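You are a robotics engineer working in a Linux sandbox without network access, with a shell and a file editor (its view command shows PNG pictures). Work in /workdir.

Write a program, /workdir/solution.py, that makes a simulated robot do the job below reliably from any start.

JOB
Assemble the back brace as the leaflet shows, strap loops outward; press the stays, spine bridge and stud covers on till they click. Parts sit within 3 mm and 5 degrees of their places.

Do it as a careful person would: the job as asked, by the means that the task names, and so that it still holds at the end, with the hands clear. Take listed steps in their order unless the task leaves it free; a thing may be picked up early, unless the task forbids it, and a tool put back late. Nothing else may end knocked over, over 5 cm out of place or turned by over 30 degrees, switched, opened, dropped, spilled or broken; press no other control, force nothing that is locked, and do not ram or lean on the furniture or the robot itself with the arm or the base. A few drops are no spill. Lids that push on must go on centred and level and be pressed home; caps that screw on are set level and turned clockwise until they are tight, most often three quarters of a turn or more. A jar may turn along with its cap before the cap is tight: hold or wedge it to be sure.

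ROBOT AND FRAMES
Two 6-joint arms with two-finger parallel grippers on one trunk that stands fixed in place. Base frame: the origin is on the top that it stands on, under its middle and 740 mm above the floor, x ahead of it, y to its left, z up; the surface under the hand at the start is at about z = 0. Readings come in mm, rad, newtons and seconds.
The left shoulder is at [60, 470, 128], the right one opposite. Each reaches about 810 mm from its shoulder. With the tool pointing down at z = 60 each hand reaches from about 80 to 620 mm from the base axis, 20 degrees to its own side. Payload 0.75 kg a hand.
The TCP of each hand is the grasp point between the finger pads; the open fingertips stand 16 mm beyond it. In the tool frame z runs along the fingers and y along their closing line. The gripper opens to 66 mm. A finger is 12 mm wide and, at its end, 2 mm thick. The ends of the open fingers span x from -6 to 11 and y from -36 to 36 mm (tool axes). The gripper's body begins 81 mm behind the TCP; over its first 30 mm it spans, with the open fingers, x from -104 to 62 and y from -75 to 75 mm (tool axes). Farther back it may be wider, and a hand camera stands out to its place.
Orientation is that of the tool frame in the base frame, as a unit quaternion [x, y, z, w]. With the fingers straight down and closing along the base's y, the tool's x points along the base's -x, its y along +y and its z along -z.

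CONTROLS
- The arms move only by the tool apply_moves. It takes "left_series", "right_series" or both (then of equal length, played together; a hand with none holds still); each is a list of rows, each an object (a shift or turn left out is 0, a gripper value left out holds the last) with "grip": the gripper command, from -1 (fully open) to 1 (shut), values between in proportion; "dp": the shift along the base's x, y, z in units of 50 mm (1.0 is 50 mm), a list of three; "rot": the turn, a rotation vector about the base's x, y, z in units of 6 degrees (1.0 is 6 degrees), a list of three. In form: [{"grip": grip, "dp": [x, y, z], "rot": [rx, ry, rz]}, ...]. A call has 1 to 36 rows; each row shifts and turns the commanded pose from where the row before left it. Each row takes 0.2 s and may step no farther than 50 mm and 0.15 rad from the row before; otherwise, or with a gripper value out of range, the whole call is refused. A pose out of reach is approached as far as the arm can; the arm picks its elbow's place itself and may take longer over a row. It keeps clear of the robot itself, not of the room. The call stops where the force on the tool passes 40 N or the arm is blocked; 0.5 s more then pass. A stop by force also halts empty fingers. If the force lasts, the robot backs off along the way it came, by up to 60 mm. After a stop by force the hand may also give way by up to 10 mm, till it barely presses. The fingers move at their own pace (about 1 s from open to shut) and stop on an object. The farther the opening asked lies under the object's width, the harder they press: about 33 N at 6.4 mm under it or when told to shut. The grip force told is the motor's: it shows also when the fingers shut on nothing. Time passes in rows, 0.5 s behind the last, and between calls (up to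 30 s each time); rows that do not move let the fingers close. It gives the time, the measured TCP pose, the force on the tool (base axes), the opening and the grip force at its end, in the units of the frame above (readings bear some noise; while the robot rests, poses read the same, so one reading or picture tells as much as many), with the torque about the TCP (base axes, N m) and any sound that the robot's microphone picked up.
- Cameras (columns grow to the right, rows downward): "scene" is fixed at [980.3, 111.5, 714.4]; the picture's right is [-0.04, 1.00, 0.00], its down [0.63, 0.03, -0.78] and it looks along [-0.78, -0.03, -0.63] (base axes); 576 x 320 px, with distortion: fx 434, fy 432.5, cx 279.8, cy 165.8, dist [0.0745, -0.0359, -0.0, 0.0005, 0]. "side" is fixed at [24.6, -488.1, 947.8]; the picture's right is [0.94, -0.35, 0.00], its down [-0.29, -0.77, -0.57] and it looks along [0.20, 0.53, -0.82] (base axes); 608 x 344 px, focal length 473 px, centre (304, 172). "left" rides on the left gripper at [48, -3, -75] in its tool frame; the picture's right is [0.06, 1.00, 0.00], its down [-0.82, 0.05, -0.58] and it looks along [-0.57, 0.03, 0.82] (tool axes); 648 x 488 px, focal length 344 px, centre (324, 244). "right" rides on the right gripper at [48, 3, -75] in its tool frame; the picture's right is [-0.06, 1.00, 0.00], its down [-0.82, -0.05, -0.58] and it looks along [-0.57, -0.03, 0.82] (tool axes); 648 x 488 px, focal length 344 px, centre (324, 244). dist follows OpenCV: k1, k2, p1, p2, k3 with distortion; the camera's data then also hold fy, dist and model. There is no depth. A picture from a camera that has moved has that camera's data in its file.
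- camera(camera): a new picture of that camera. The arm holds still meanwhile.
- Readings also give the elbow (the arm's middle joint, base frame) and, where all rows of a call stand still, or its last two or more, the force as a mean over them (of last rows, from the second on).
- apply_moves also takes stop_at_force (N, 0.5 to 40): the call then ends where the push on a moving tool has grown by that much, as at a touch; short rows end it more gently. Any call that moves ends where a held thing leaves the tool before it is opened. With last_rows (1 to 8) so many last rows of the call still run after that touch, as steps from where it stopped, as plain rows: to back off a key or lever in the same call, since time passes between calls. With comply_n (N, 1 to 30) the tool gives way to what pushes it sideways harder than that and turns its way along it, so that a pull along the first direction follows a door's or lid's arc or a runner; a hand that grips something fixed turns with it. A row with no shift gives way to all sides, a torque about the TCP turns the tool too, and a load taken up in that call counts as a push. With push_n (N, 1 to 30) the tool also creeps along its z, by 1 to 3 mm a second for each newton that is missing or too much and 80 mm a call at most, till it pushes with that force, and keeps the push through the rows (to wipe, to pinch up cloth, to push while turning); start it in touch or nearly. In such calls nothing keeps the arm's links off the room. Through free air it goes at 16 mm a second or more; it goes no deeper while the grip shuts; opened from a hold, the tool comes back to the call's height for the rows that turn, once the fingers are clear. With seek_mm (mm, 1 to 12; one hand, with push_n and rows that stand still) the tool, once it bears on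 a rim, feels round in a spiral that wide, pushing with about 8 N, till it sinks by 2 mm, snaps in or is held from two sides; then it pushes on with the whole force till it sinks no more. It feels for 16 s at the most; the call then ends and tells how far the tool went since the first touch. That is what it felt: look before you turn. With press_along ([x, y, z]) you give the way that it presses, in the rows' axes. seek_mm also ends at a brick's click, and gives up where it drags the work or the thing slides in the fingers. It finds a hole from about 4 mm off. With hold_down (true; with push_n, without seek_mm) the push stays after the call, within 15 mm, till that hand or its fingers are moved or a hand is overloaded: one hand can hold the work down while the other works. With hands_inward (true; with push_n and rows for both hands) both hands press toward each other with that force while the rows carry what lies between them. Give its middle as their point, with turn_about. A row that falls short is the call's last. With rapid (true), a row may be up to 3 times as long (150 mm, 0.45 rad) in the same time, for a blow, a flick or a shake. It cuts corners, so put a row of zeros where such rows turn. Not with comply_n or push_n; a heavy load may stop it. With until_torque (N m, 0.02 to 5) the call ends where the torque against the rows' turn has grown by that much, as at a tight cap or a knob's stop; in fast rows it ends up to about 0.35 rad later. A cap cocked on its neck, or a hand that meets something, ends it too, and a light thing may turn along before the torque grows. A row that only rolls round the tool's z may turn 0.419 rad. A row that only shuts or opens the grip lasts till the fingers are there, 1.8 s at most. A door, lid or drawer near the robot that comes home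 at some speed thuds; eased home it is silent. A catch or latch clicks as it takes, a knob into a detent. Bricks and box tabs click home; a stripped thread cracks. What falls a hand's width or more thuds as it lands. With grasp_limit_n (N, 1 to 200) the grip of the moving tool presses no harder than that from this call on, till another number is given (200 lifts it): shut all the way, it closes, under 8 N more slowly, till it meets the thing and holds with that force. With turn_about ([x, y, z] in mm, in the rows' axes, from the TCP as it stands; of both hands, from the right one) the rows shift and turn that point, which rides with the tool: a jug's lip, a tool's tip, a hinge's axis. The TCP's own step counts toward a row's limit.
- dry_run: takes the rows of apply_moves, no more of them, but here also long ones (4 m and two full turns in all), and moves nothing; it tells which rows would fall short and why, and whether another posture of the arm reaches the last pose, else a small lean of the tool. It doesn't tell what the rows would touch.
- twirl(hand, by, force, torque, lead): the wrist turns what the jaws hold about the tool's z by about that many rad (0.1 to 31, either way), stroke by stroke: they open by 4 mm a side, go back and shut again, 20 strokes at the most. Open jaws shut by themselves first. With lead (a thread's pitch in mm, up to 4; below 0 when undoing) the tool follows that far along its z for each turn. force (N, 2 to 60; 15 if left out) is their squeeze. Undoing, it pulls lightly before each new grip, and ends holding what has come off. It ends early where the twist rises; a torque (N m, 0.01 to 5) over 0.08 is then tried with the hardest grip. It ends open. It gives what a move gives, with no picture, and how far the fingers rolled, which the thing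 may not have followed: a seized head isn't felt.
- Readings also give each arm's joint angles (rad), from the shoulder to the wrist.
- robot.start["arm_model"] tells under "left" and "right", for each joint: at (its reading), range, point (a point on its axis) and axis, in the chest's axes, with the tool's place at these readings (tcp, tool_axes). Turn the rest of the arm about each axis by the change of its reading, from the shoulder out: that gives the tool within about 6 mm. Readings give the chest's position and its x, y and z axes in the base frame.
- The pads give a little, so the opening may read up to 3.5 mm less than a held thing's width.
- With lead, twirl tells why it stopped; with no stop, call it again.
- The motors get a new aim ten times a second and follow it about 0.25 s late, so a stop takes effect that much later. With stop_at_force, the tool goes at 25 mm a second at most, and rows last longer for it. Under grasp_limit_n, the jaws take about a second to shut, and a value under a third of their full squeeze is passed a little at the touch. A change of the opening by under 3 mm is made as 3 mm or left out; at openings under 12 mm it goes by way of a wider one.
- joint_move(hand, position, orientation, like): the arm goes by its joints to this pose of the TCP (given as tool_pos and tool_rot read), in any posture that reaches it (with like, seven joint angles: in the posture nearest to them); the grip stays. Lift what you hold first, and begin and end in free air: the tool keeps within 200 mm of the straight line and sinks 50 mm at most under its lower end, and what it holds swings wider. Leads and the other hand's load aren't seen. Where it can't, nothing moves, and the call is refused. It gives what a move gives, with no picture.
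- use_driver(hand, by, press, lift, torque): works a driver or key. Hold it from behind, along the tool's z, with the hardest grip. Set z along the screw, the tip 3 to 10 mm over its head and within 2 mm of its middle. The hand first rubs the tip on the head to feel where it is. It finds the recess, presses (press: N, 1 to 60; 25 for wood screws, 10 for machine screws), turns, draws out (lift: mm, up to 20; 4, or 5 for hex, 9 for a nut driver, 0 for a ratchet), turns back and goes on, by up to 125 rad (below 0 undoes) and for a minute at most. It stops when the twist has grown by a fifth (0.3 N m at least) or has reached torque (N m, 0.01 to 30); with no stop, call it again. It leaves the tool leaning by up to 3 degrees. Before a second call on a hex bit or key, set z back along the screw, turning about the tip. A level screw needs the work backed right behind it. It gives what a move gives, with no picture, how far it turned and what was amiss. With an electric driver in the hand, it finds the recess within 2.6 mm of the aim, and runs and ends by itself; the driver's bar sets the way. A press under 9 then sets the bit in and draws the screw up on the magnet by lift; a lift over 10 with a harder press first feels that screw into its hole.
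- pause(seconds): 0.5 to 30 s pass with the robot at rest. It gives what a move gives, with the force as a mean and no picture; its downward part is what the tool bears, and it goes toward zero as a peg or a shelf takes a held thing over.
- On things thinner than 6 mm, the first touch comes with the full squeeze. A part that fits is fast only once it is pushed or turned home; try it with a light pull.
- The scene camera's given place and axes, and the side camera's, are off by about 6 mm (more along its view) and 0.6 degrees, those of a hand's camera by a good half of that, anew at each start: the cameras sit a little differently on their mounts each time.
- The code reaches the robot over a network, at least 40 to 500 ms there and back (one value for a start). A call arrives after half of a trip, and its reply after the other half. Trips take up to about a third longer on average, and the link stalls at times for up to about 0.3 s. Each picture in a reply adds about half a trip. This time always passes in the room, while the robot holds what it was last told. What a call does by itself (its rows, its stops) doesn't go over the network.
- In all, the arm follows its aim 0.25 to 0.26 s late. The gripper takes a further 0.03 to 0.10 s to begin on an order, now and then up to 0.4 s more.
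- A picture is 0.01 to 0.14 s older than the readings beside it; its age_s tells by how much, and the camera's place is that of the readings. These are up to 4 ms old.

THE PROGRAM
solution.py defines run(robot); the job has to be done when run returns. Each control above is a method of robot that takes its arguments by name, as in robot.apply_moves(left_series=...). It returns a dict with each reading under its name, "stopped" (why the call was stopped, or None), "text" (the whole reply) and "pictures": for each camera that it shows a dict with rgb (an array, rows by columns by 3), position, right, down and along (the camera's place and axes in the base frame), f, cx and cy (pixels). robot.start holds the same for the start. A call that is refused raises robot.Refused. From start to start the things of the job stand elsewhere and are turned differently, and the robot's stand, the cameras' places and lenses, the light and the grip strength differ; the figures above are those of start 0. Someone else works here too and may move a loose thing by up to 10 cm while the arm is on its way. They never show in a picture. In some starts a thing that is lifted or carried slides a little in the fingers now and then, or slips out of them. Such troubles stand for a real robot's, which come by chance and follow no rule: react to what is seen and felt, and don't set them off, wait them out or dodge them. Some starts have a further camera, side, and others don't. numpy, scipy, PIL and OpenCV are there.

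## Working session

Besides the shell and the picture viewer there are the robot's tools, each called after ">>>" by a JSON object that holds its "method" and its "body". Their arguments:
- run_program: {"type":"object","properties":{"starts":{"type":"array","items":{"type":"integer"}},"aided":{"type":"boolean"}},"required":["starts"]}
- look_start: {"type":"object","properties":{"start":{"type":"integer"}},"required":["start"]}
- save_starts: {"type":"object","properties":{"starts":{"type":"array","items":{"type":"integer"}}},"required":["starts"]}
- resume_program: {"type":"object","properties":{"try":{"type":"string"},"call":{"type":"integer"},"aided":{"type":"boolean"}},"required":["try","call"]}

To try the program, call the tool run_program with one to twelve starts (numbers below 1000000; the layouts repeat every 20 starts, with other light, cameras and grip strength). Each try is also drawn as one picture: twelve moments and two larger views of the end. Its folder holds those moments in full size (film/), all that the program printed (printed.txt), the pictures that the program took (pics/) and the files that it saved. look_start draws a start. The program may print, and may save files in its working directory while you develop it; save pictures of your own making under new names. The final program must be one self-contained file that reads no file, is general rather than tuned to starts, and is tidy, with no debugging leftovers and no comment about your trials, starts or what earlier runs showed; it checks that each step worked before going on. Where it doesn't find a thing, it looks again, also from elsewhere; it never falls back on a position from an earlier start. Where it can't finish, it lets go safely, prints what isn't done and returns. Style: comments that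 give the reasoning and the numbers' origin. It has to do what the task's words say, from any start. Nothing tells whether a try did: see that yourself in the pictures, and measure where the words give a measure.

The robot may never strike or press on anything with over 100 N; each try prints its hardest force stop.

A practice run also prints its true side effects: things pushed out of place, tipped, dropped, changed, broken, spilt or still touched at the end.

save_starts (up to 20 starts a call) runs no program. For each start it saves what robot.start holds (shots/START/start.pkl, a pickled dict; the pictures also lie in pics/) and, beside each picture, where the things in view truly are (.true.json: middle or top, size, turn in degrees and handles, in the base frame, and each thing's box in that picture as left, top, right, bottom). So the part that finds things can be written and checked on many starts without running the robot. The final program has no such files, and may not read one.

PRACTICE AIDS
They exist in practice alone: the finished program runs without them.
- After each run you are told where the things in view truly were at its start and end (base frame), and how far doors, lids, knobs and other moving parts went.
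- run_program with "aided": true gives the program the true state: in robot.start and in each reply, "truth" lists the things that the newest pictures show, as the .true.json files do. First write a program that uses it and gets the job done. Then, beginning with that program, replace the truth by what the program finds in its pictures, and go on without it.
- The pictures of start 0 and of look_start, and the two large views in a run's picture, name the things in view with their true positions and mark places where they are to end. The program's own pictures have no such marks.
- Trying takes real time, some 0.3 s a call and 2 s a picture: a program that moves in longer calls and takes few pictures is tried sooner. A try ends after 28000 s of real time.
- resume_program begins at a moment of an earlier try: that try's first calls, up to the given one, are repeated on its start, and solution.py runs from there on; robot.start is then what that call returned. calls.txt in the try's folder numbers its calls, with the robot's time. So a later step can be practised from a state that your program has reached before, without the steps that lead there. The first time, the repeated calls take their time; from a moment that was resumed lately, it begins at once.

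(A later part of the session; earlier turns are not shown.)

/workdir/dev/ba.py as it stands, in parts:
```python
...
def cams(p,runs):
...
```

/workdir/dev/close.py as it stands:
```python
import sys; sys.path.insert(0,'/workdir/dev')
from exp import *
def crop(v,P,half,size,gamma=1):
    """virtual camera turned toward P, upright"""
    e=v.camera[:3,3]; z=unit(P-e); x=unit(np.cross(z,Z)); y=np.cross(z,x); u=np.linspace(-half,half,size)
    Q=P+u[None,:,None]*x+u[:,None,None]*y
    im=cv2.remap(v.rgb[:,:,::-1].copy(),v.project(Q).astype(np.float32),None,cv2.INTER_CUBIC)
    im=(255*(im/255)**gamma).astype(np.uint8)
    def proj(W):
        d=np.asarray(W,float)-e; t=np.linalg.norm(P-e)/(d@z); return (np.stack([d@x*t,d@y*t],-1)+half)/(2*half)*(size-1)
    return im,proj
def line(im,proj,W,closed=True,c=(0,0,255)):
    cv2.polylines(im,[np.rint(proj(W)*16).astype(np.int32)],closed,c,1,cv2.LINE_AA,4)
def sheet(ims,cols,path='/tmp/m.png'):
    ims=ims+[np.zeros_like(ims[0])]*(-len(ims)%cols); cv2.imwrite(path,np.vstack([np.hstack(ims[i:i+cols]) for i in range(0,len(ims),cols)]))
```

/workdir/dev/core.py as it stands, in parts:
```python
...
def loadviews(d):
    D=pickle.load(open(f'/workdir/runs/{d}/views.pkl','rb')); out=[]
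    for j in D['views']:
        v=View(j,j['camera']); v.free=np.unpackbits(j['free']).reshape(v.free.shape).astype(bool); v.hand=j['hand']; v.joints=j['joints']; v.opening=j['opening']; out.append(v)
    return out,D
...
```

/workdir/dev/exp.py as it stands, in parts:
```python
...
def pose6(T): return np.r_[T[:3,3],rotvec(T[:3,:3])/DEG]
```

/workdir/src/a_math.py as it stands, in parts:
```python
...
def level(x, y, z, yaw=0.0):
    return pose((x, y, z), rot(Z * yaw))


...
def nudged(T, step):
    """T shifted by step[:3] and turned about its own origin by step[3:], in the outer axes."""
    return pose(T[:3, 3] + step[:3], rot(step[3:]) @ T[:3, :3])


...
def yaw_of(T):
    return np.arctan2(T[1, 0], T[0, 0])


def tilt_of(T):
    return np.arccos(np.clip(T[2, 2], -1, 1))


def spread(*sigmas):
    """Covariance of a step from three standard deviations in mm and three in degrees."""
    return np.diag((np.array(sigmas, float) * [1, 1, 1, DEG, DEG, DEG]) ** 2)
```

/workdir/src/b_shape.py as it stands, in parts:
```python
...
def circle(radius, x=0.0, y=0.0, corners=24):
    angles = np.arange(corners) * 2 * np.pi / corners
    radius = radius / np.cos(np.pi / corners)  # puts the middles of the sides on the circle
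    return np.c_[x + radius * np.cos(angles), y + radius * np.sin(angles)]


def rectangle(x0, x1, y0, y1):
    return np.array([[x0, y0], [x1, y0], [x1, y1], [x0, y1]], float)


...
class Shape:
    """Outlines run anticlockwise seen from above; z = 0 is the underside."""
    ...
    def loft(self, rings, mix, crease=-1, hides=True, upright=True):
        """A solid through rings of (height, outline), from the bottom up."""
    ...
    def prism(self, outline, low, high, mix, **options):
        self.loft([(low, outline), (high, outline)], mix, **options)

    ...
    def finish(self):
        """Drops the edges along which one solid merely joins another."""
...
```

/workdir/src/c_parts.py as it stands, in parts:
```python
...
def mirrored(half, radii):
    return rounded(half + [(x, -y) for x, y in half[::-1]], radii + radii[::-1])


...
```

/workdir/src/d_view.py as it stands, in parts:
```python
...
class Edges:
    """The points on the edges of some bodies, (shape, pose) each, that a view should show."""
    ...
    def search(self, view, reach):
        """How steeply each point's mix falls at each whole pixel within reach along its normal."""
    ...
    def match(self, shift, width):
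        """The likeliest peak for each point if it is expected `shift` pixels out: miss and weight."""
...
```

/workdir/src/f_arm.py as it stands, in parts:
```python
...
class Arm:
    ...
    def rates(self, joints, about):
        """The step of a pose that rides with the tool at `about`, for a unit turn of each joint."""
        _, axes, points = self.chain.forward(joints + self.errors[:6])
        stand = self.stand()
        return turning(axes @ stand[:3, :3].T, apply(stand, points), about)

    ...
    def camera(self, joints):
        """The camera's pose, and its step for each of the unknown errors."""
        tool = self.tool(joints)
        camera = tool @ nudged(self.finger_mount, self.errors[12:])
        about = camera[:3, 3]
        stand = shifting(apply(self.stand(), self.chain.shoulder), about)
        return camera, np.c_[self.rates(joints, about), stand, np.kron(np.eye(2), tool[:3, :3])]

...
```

View /tmp/m.png

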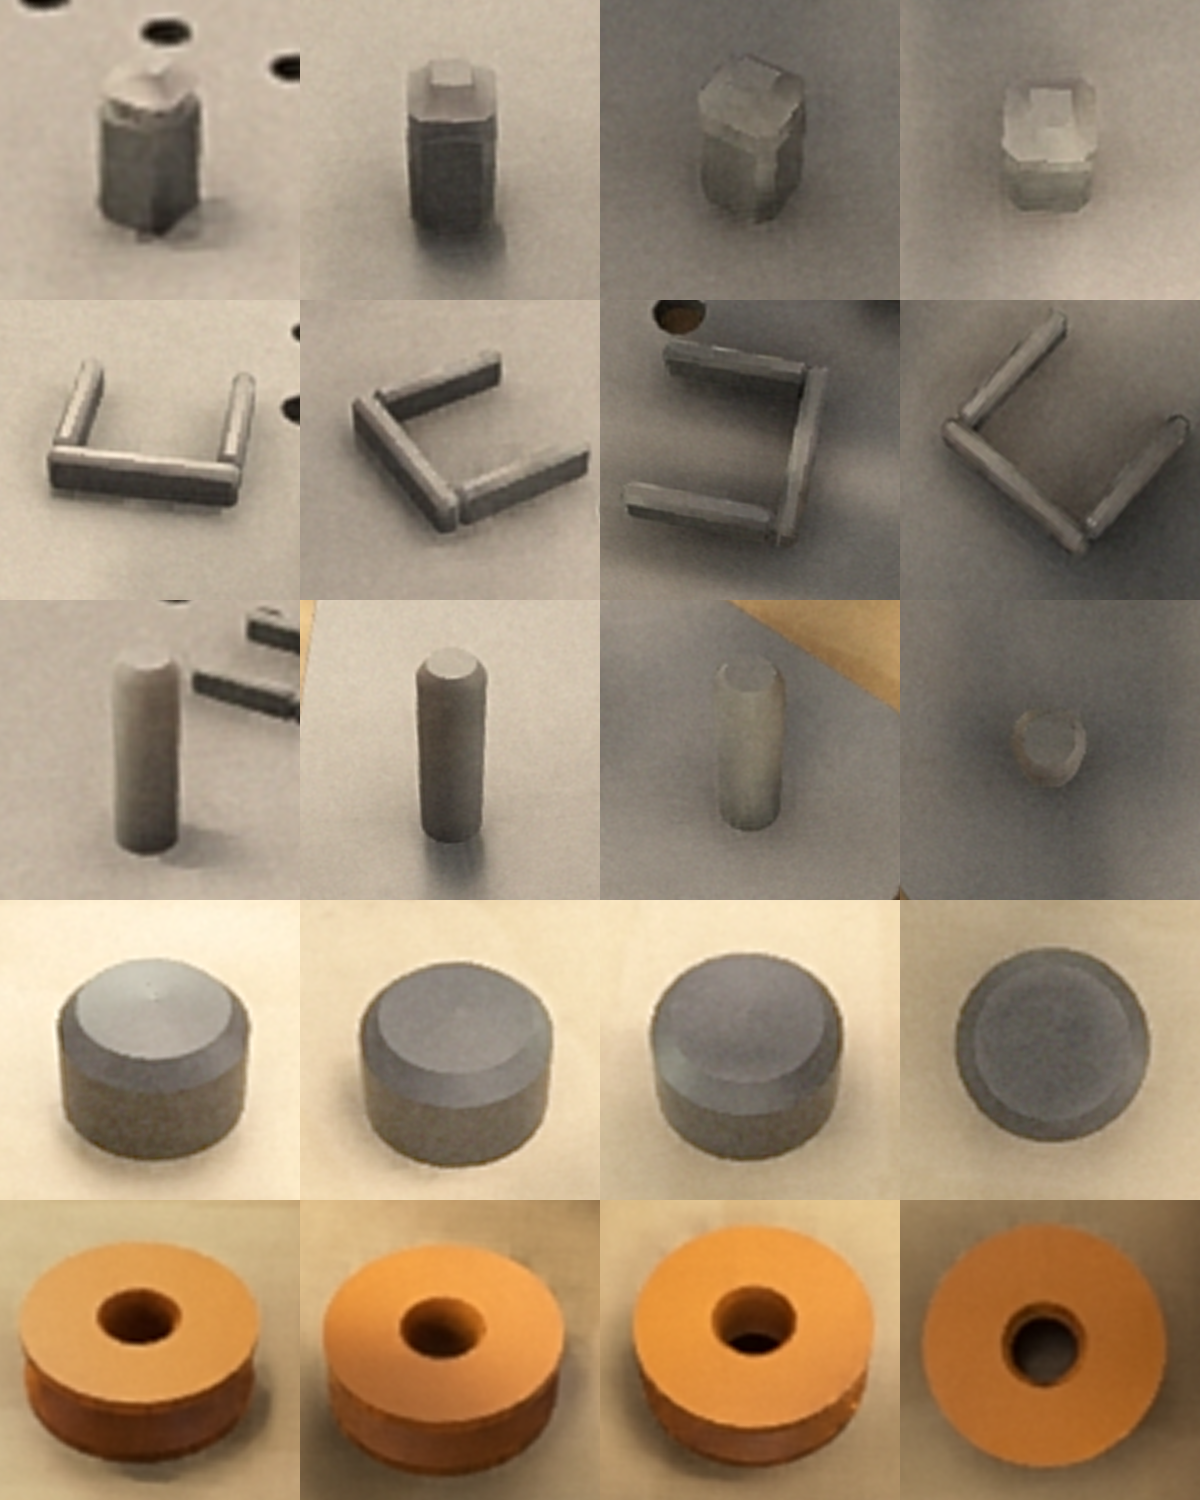

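```bash
cd /workdir && python - <<'E'
import sys; sys.path.insert(0,'/workdir/dev')
from close import *
vs,D=loadviews('019_start0'); J=D['views']
ims=[]
for name,half,g,dP,ks in(('short',14,1.3,[-12,0,0],(0,2,3,6)),('bridge',48,.8,0,(0,1,3,5)),('carrier',45,.6,0,(0,2,3,5)),('cover',48,.8,0,(0,2,3,5))):
    c=[(v,j) for v,j in zip(vs,J) if j['target']==name]
    for k in ks: v,j=c[k]; ims.append(crop(v,j['point']+dP,half,380,g)[0])
sheet(ims,4)
E
```

```text
(no output)
```

View /tmp/m.png

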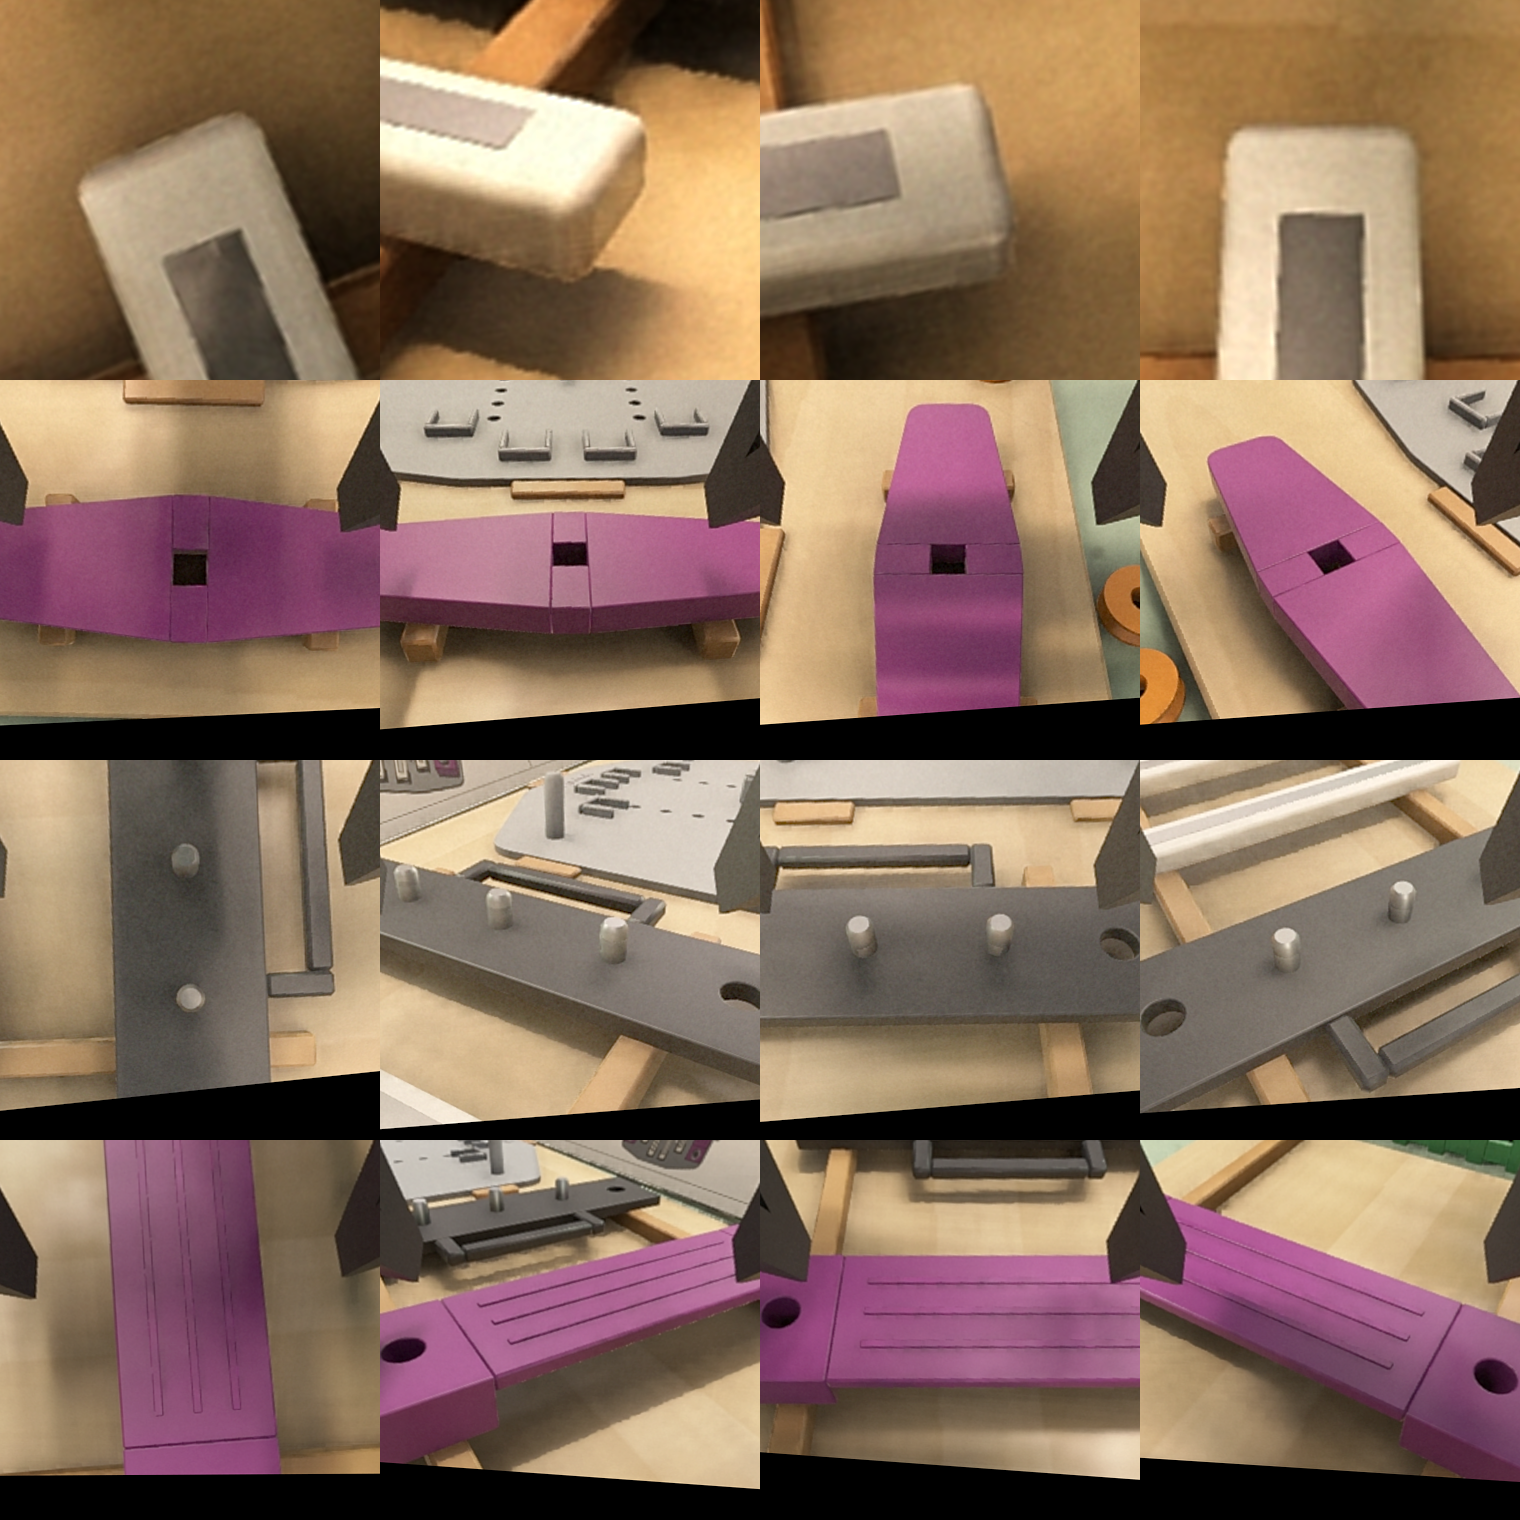

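```bash
cd /workdir && cat > dev/ba3.py <<'E'
"""shape parameters from calibrated close views"""
import sys; sys.path.insert(0,'/workdir/dev')
from close import *
def solve(build,p,free,obs,poses,zs=0.15,verbose=True):
    """obs: list of (view, pose index, others); poses: list of 4x4"""
    p=dict(p); poses=[T.copy() for T in poses]; P0=[T.copy() for T in poses]; cams=[v.camera.copy() for v,_,_ in obs]; dc=np.zeros((len(obs),6))
    nf=len(free); N=nf+6*len(poses)+6*len(obs)
    for width in (2,1.5,1,.7,.6,.6):
        S=build(p); dS=[]
        for k in free:
            for e in(.01,-.01):
                S2=build(dict(p,**{k:p[k]+e}))
                if len(S2.point)==len(S.point): dS.append((S2.point-S.point)/e); break
            else: dS.append(np.zeros_like(S.point))
        A=np.zeros((N,N)); b=np.zeros(N); allm=[]; rec=[]
        for i,(v,ip,others) in enumerate(obs):
            T=poses[ip]; cam=nudged(cams[i],dc[i]); e=Edges(v,[(S,T)],others,camera=cam)
            if not len(e): continue
            e.search(v,7); m,w=e.match(np.zeros(len(e)),width); R=e.rates(v,T[:3,3],cam); J=np.zeros((len(e),N))
            for k in range(nf): J[:,k]=(R[:,:3]*(dS[k][e.index]@T[:3,:3].T)).sum(1)
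            J[:,nf+6*ip:nf+6*ip+6]=R; o=nf+6*len(poses)+6*i; J[:,o:o+6]=-e.rates(v,cam[:3,3],cam)
            A+=(J.T*w)@J/.5; b+=(J.T*w)@m/.5; allm.append(m); rec.append((v,e,m))
        pr=np.r_[np.full(nf,1/4.),np.tile(1/np.diag(spread(5,5,zs,.1,.1,5)),len(poses)),np.tile(1/np.diag(spread(.15,.15,.15,.05,.05,.05)),len(obs))]
        cur=np.r_[np.zeros(nf),np.concatenate([gap(T,U) for T,U in zip(poses,P0)]),dc.ravel()]
        C=np.linalg.inv(A+np.diag(pr)); x=C@(b-pr*cur)
        for k,n in enumerate(free): p[n]+=x[k]
        poses=[nudged(T,x[nf+6*i:nf+6*i+6]) for i,T in enumerate(poses)]; dc+=x[nf+6*len(poses):].reshape(-1,6)
    m=np.concatenate(allm)
    print(' '.join(f'{n}={p[n]:.2f}({np.sqrt(C[k,k]):.2f})' for k,n in enumerate(free)),'| n',len(m),'sup %.2f'%(np.abs(m)<1.2).mean(),'rms %.2f'%m[np.abs(m)<1.2].std())
    for T in poses[:4]: print('   ',pose6(T))
    return p,poses,rec
def show(rec,P,half,size,g=.8):
    ims=[]
    for v,e,m in rec:
        im,pr=crop(v,P,half,size,g)
        for q,mm in zip(pr(e.point),m): cv2.circle(im,tuple(np.rint(q*16).astype(int).tolist()),20,(0,255,0) if abs(mm)<.6 else (255,255,0) if abs(mm)<1.2 else (0,0,255),-1,cv2.LINE_AA,4)
        ims.append(im)
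    return ims
def observations(run,kind,targets,z=None,maxd=230):
    vs,D=loadviews(run); KN={k.name:k for k,_ in STEPS}; poses=[]; obs=[]
    for v,j in zip(vs,D['views']):
        if j.get('target') not in targets: continue
        B=j['bodies']
        for i,(n,T) in enumerate(B):
            if n==kind.name and np.linalg.norm(T[:3,3]-v.camera[:3,3])<maxd and tilt_of(T)<.03:
                k=[a for a,U in enumerate(poses) if np.linalg.norm(U[:2,3]-T[:2,3])<3]
                if not k: poses.append(level(*T[:2,3],min((0,9,17),key=lambda z:abs(z-T[2,3])),yaw_of(T))); k=[len(poses)-1]
                obs.append((v,k[0],[(PANEL,np.eye(4))]+[(KN[n2].shape,U) for a,(n2,U) in enumerate(B) if a!=i and np.linalg.norm(U[:3,3]-T[:3,3])<120]))
    return obs,poses
E
cat > /tmp/t.py <<'E'
import sys; sys.path.insert(0,'/workdir/dev')
from ba3 import *
R='019_start0'; ims=[]
def stay(p):
    s=Shape(); L=p['L']; r=p['r']; rings=[]
    for a in(-90,-60,-30,0):
        i=r*(1-np.cos(a*DEG)); rings.append((r+r*np.sin(a*DEG),rectangle(-L+i,L-i,-p['w']+i,p['w']-i)))
    rings+=[(p['h']-z,o) for z,o in rings[::-1]]
    s.loft(rings,WHITE,upright=False); s.rim(rectangle(-L+p['il'],L-p['il'],-p['iw'],p['iw']),p['ih'],BRIGHT,hole=True); return s.finish()
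for K,L in((SHORT_STAY,64),(LONG_STAY,84)):
    o,P=observations(R,K,['short','carrier']); p,P,rec=solve(stay,dict(L=L,r=1.8,w=7,h=8,il=6,iw=3,ih=8.1),['L','r','w','h','il','iw','ih'],o,P)
def bridge(p):
    s=Shape(); s.prism(mirrored([(-p['l'],-p['e']),(-p['f'],-p['w']),(p['f'],-p['w']),(p['l'],-p['e'])],[p['r'],0,0,p['r']]),p['z0'],p['h'],PURPLE); s.rim(rectangle(-p['s'],p['s'],-p['s'],p['s']),p['h'],BRIGHT,hole=True); return s.finish()
o,P=observations(R,BRIDGE,['bridge','pocket']); p,P,rec=solve(bridge,dict(l=57.7,e=11.75,f=4.2,w=17.75,r=6,h=9,s=4.33,z0=0),['l','e','w','r','h','s','z0'],o,P); ims+=show(rec[-6:-2],P[0][:3,3],60,380)
def pulley(p):
    s=Shape(); s.prism(circle(p['r0'],corners=32),0,p['t'],ORANGE,upright=False); s.prism(circle(p['r'],corners=32),p['h']-p['t'],p['h'],ORANGE,upright=False); s.rim(circle(p['hr'],corners=16),p['h'],BRIGHT,hole=True); s.prism(circle(8.5),0,7,None); return s.finish()
o,P=observations(R,PULLEY,['pulley']); p,P,rec=solve(pulley,dict(r=10,r0=10,h=8,t=1.,hr=3.5),['r','r0','h','hr','t'],o,P); ims+=show([r for r in rec if np.linalg.norm(r[1].point[0]-P[0][:3,3])<20][:4],P[0][:3,3],14,380)
def cap(p):
    s=Shape(); s.loft([(z,circle(r,corners=32)) for z,r in((0,p['r']),(p['h1'],p['r']),(p['h'],p['rt']))],DARK,crease=BRIGHT); return s.finish()
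o,P=observations(R,CAP,['cap']); p,P,rec=solve(cap,dict(r=9,h1=9,h=11.8,rt=7.2),['r','h1','h','rt'],o,P); ims+=show([r for r in rec if np.linalg.norm(r[1].point[0]-P[0][:3,3])<20][:4],P[0][:3,3],14,380)
def carrier(p):
    s=Shape(); s.prism(rectangle(-p['l'],p['l'],-p['w'],p['w']),p['z0'],p['t'],DARK,crease=BRIGHT)
    s.prism(rectangle(-p['li'],p['li'],p['y0'],p['y1']),p['lz0'],p['lz1'],DARK)
    for e in(-1,1):
        s.rim(circle(p['hr'],e*p['hx'],0,16),p['t'],EITHER,crease=BRIGHT,hole=True); s.prism(rectangle(*sorted((e*p['li'],e*p['lo'])),p['w'],p['y1']),p['lz0'],p['lz1'],DARK)
    for x in(-1,0,1): s.prism(circle(2.9,x*p['px'],0,12),p['t'],p['pt']-1,None); s.rim(circle(p['pr'],x*p['px'],0,12),p['pt'],BRIGHT)
    return s.finish()
o,P=observations(R,CARRIER,['carrier','stud','cover','short']); d=dict(l=72.8,w=17.8,z0=.2,t=4,li=26,lo=32,y0=28,y1=34,lz0=.5,lz1=3.6,hr=4.5,hx=60,px=31,pt=14,pr=2.3); p,P,rec=solve(carrier,d,list(d),o,P); ims+=show(rec[-16:-12],P[0][:3,3],70,380,.6)
def cover(p):
    s=Shape(); s.prism(rectangle(-p['b'],p['b'],-p['rw'],p['rw']),p['r0'],p['rh'],PURPLE)
    for e in(-1,1): s.prism(rectangle(*sorted((e*p['b'],e*p['l'])),-p['w'],p['w']),p['z0'],p['h'],PURPLE); s.rim(circle(p['hr'],e*p['hx'],0,16),p['h'],BRIGHT,hole=True)
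    return s.finish()
o,P=observations(R,COVER,['cover']); d=dict(b=47,rw=17.8,r0=11,rh=14,l=73,w=18,z0=0,h=14,hr=4.4,hx=60); p,P,rec=solve(cover,d,list(d),o,P)
sheet(ims,4)
E
python /tmp/t.py
```

```text
L=63.71(0.05) r=1.59(0.10) w=6.93(0.02) h=7.87(0.10) il=7.45(0.07) iw=3.00(0.01) ih=7.98(0.05) | n 5624 sup 0.91 rms 0.31
    [ 25.33 233.    16.73  -0.12  -0.     0.  ]
    [ 25.31 321.03  16.74  -0.06  -0.04   0.01]
L=83.99(0.08) r=2.06(0.13) w=7.03(0.02) h=8.18(0.12) il=7.89(0.08) iw=2.98(0.01) ih=8.17(0.06) | n 4443 sup 0.92 rms 0.31
    [ 25.09 277.04  16.55  -0.08  -0.01   0.  ]
    [ 24.88 364.7   16.92  -0.03   0.01   0.02]
l=57.86(0.06) e=11.90(0.03) w=17.93(0.03) r=5.91(0.12) h=8.29(0.17) s=4.39(0.02) z0=-0.25(0.17) | n 1598 sup 0.98 rms 0.23
    [-155.05   -0.12   17.      0.01   -0.02   89.97]
r=10.97(0.03) r0=10.95(0.05) h=7.68(0.10) hr=3.76(0.03) t=0.53(0.12) | n 483 sup 0.95 rms 0.32
    [-263.02 -195.87    0.      0.      0.     -0.  ]
    [-190.55 -234.88    8.97   -0.     -0.01   -0.  ]
    [-118.44 -297.15    9.12   -0.      0.01    0.  ]
    [-256.6  -131.75    0.      0.      0.     -0.  ]
r=8.89(0.02) h1=8.91(0.08) h=11.04(0.06) rt=6.97(0.02) | n 973 sup 0.83 rms 0.19
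    [-112.78  246.03    8.81   -0.     -0.     -1.09]
    [-167.72  261.97    8.83    0.     -0.      0.35]
    [-88.83 283.98   8.87  -0.    -0.     0.07]
    [-226.62  160.2    -0.01    0.     -0.      0.19]
l=72.88(0.03) w=17.83(0.01) z0=-0.01(0.12) t=4.46(0.12) li=26.04(0.04) lo=31.89(0.03) y0=28.07(0.03) y1=33.85(0.03) lz0=0.65(0.13) lz1=3.93(0.13) hr=4.48(0.02) hx=60.01(0.04) px=30.98(0.03) pt=13.68(0.12) pr=2.30(0.02) | n 8394 sup 0.80 rms 0.31
    [  25.12  175.     16.89    0.01    0.03 -179.98]
    [  24.81 -175.56   17.11   -0.03    0.03  179.91]
b=47.06(0.09) rw=17.86(0.03) r0=9.74(0.19) rh=12.93(0.19) l=72.72(0.10) w=17.80(0.03) z0=0.07(0.20) h=13.17(0.19) hr=4.48(0.03) hx=59.94(0.09) | n 1514 sup 0.96 rms 0.29
    [  24.62 -270.51   17.      0.01    0.03   -0.02]
```

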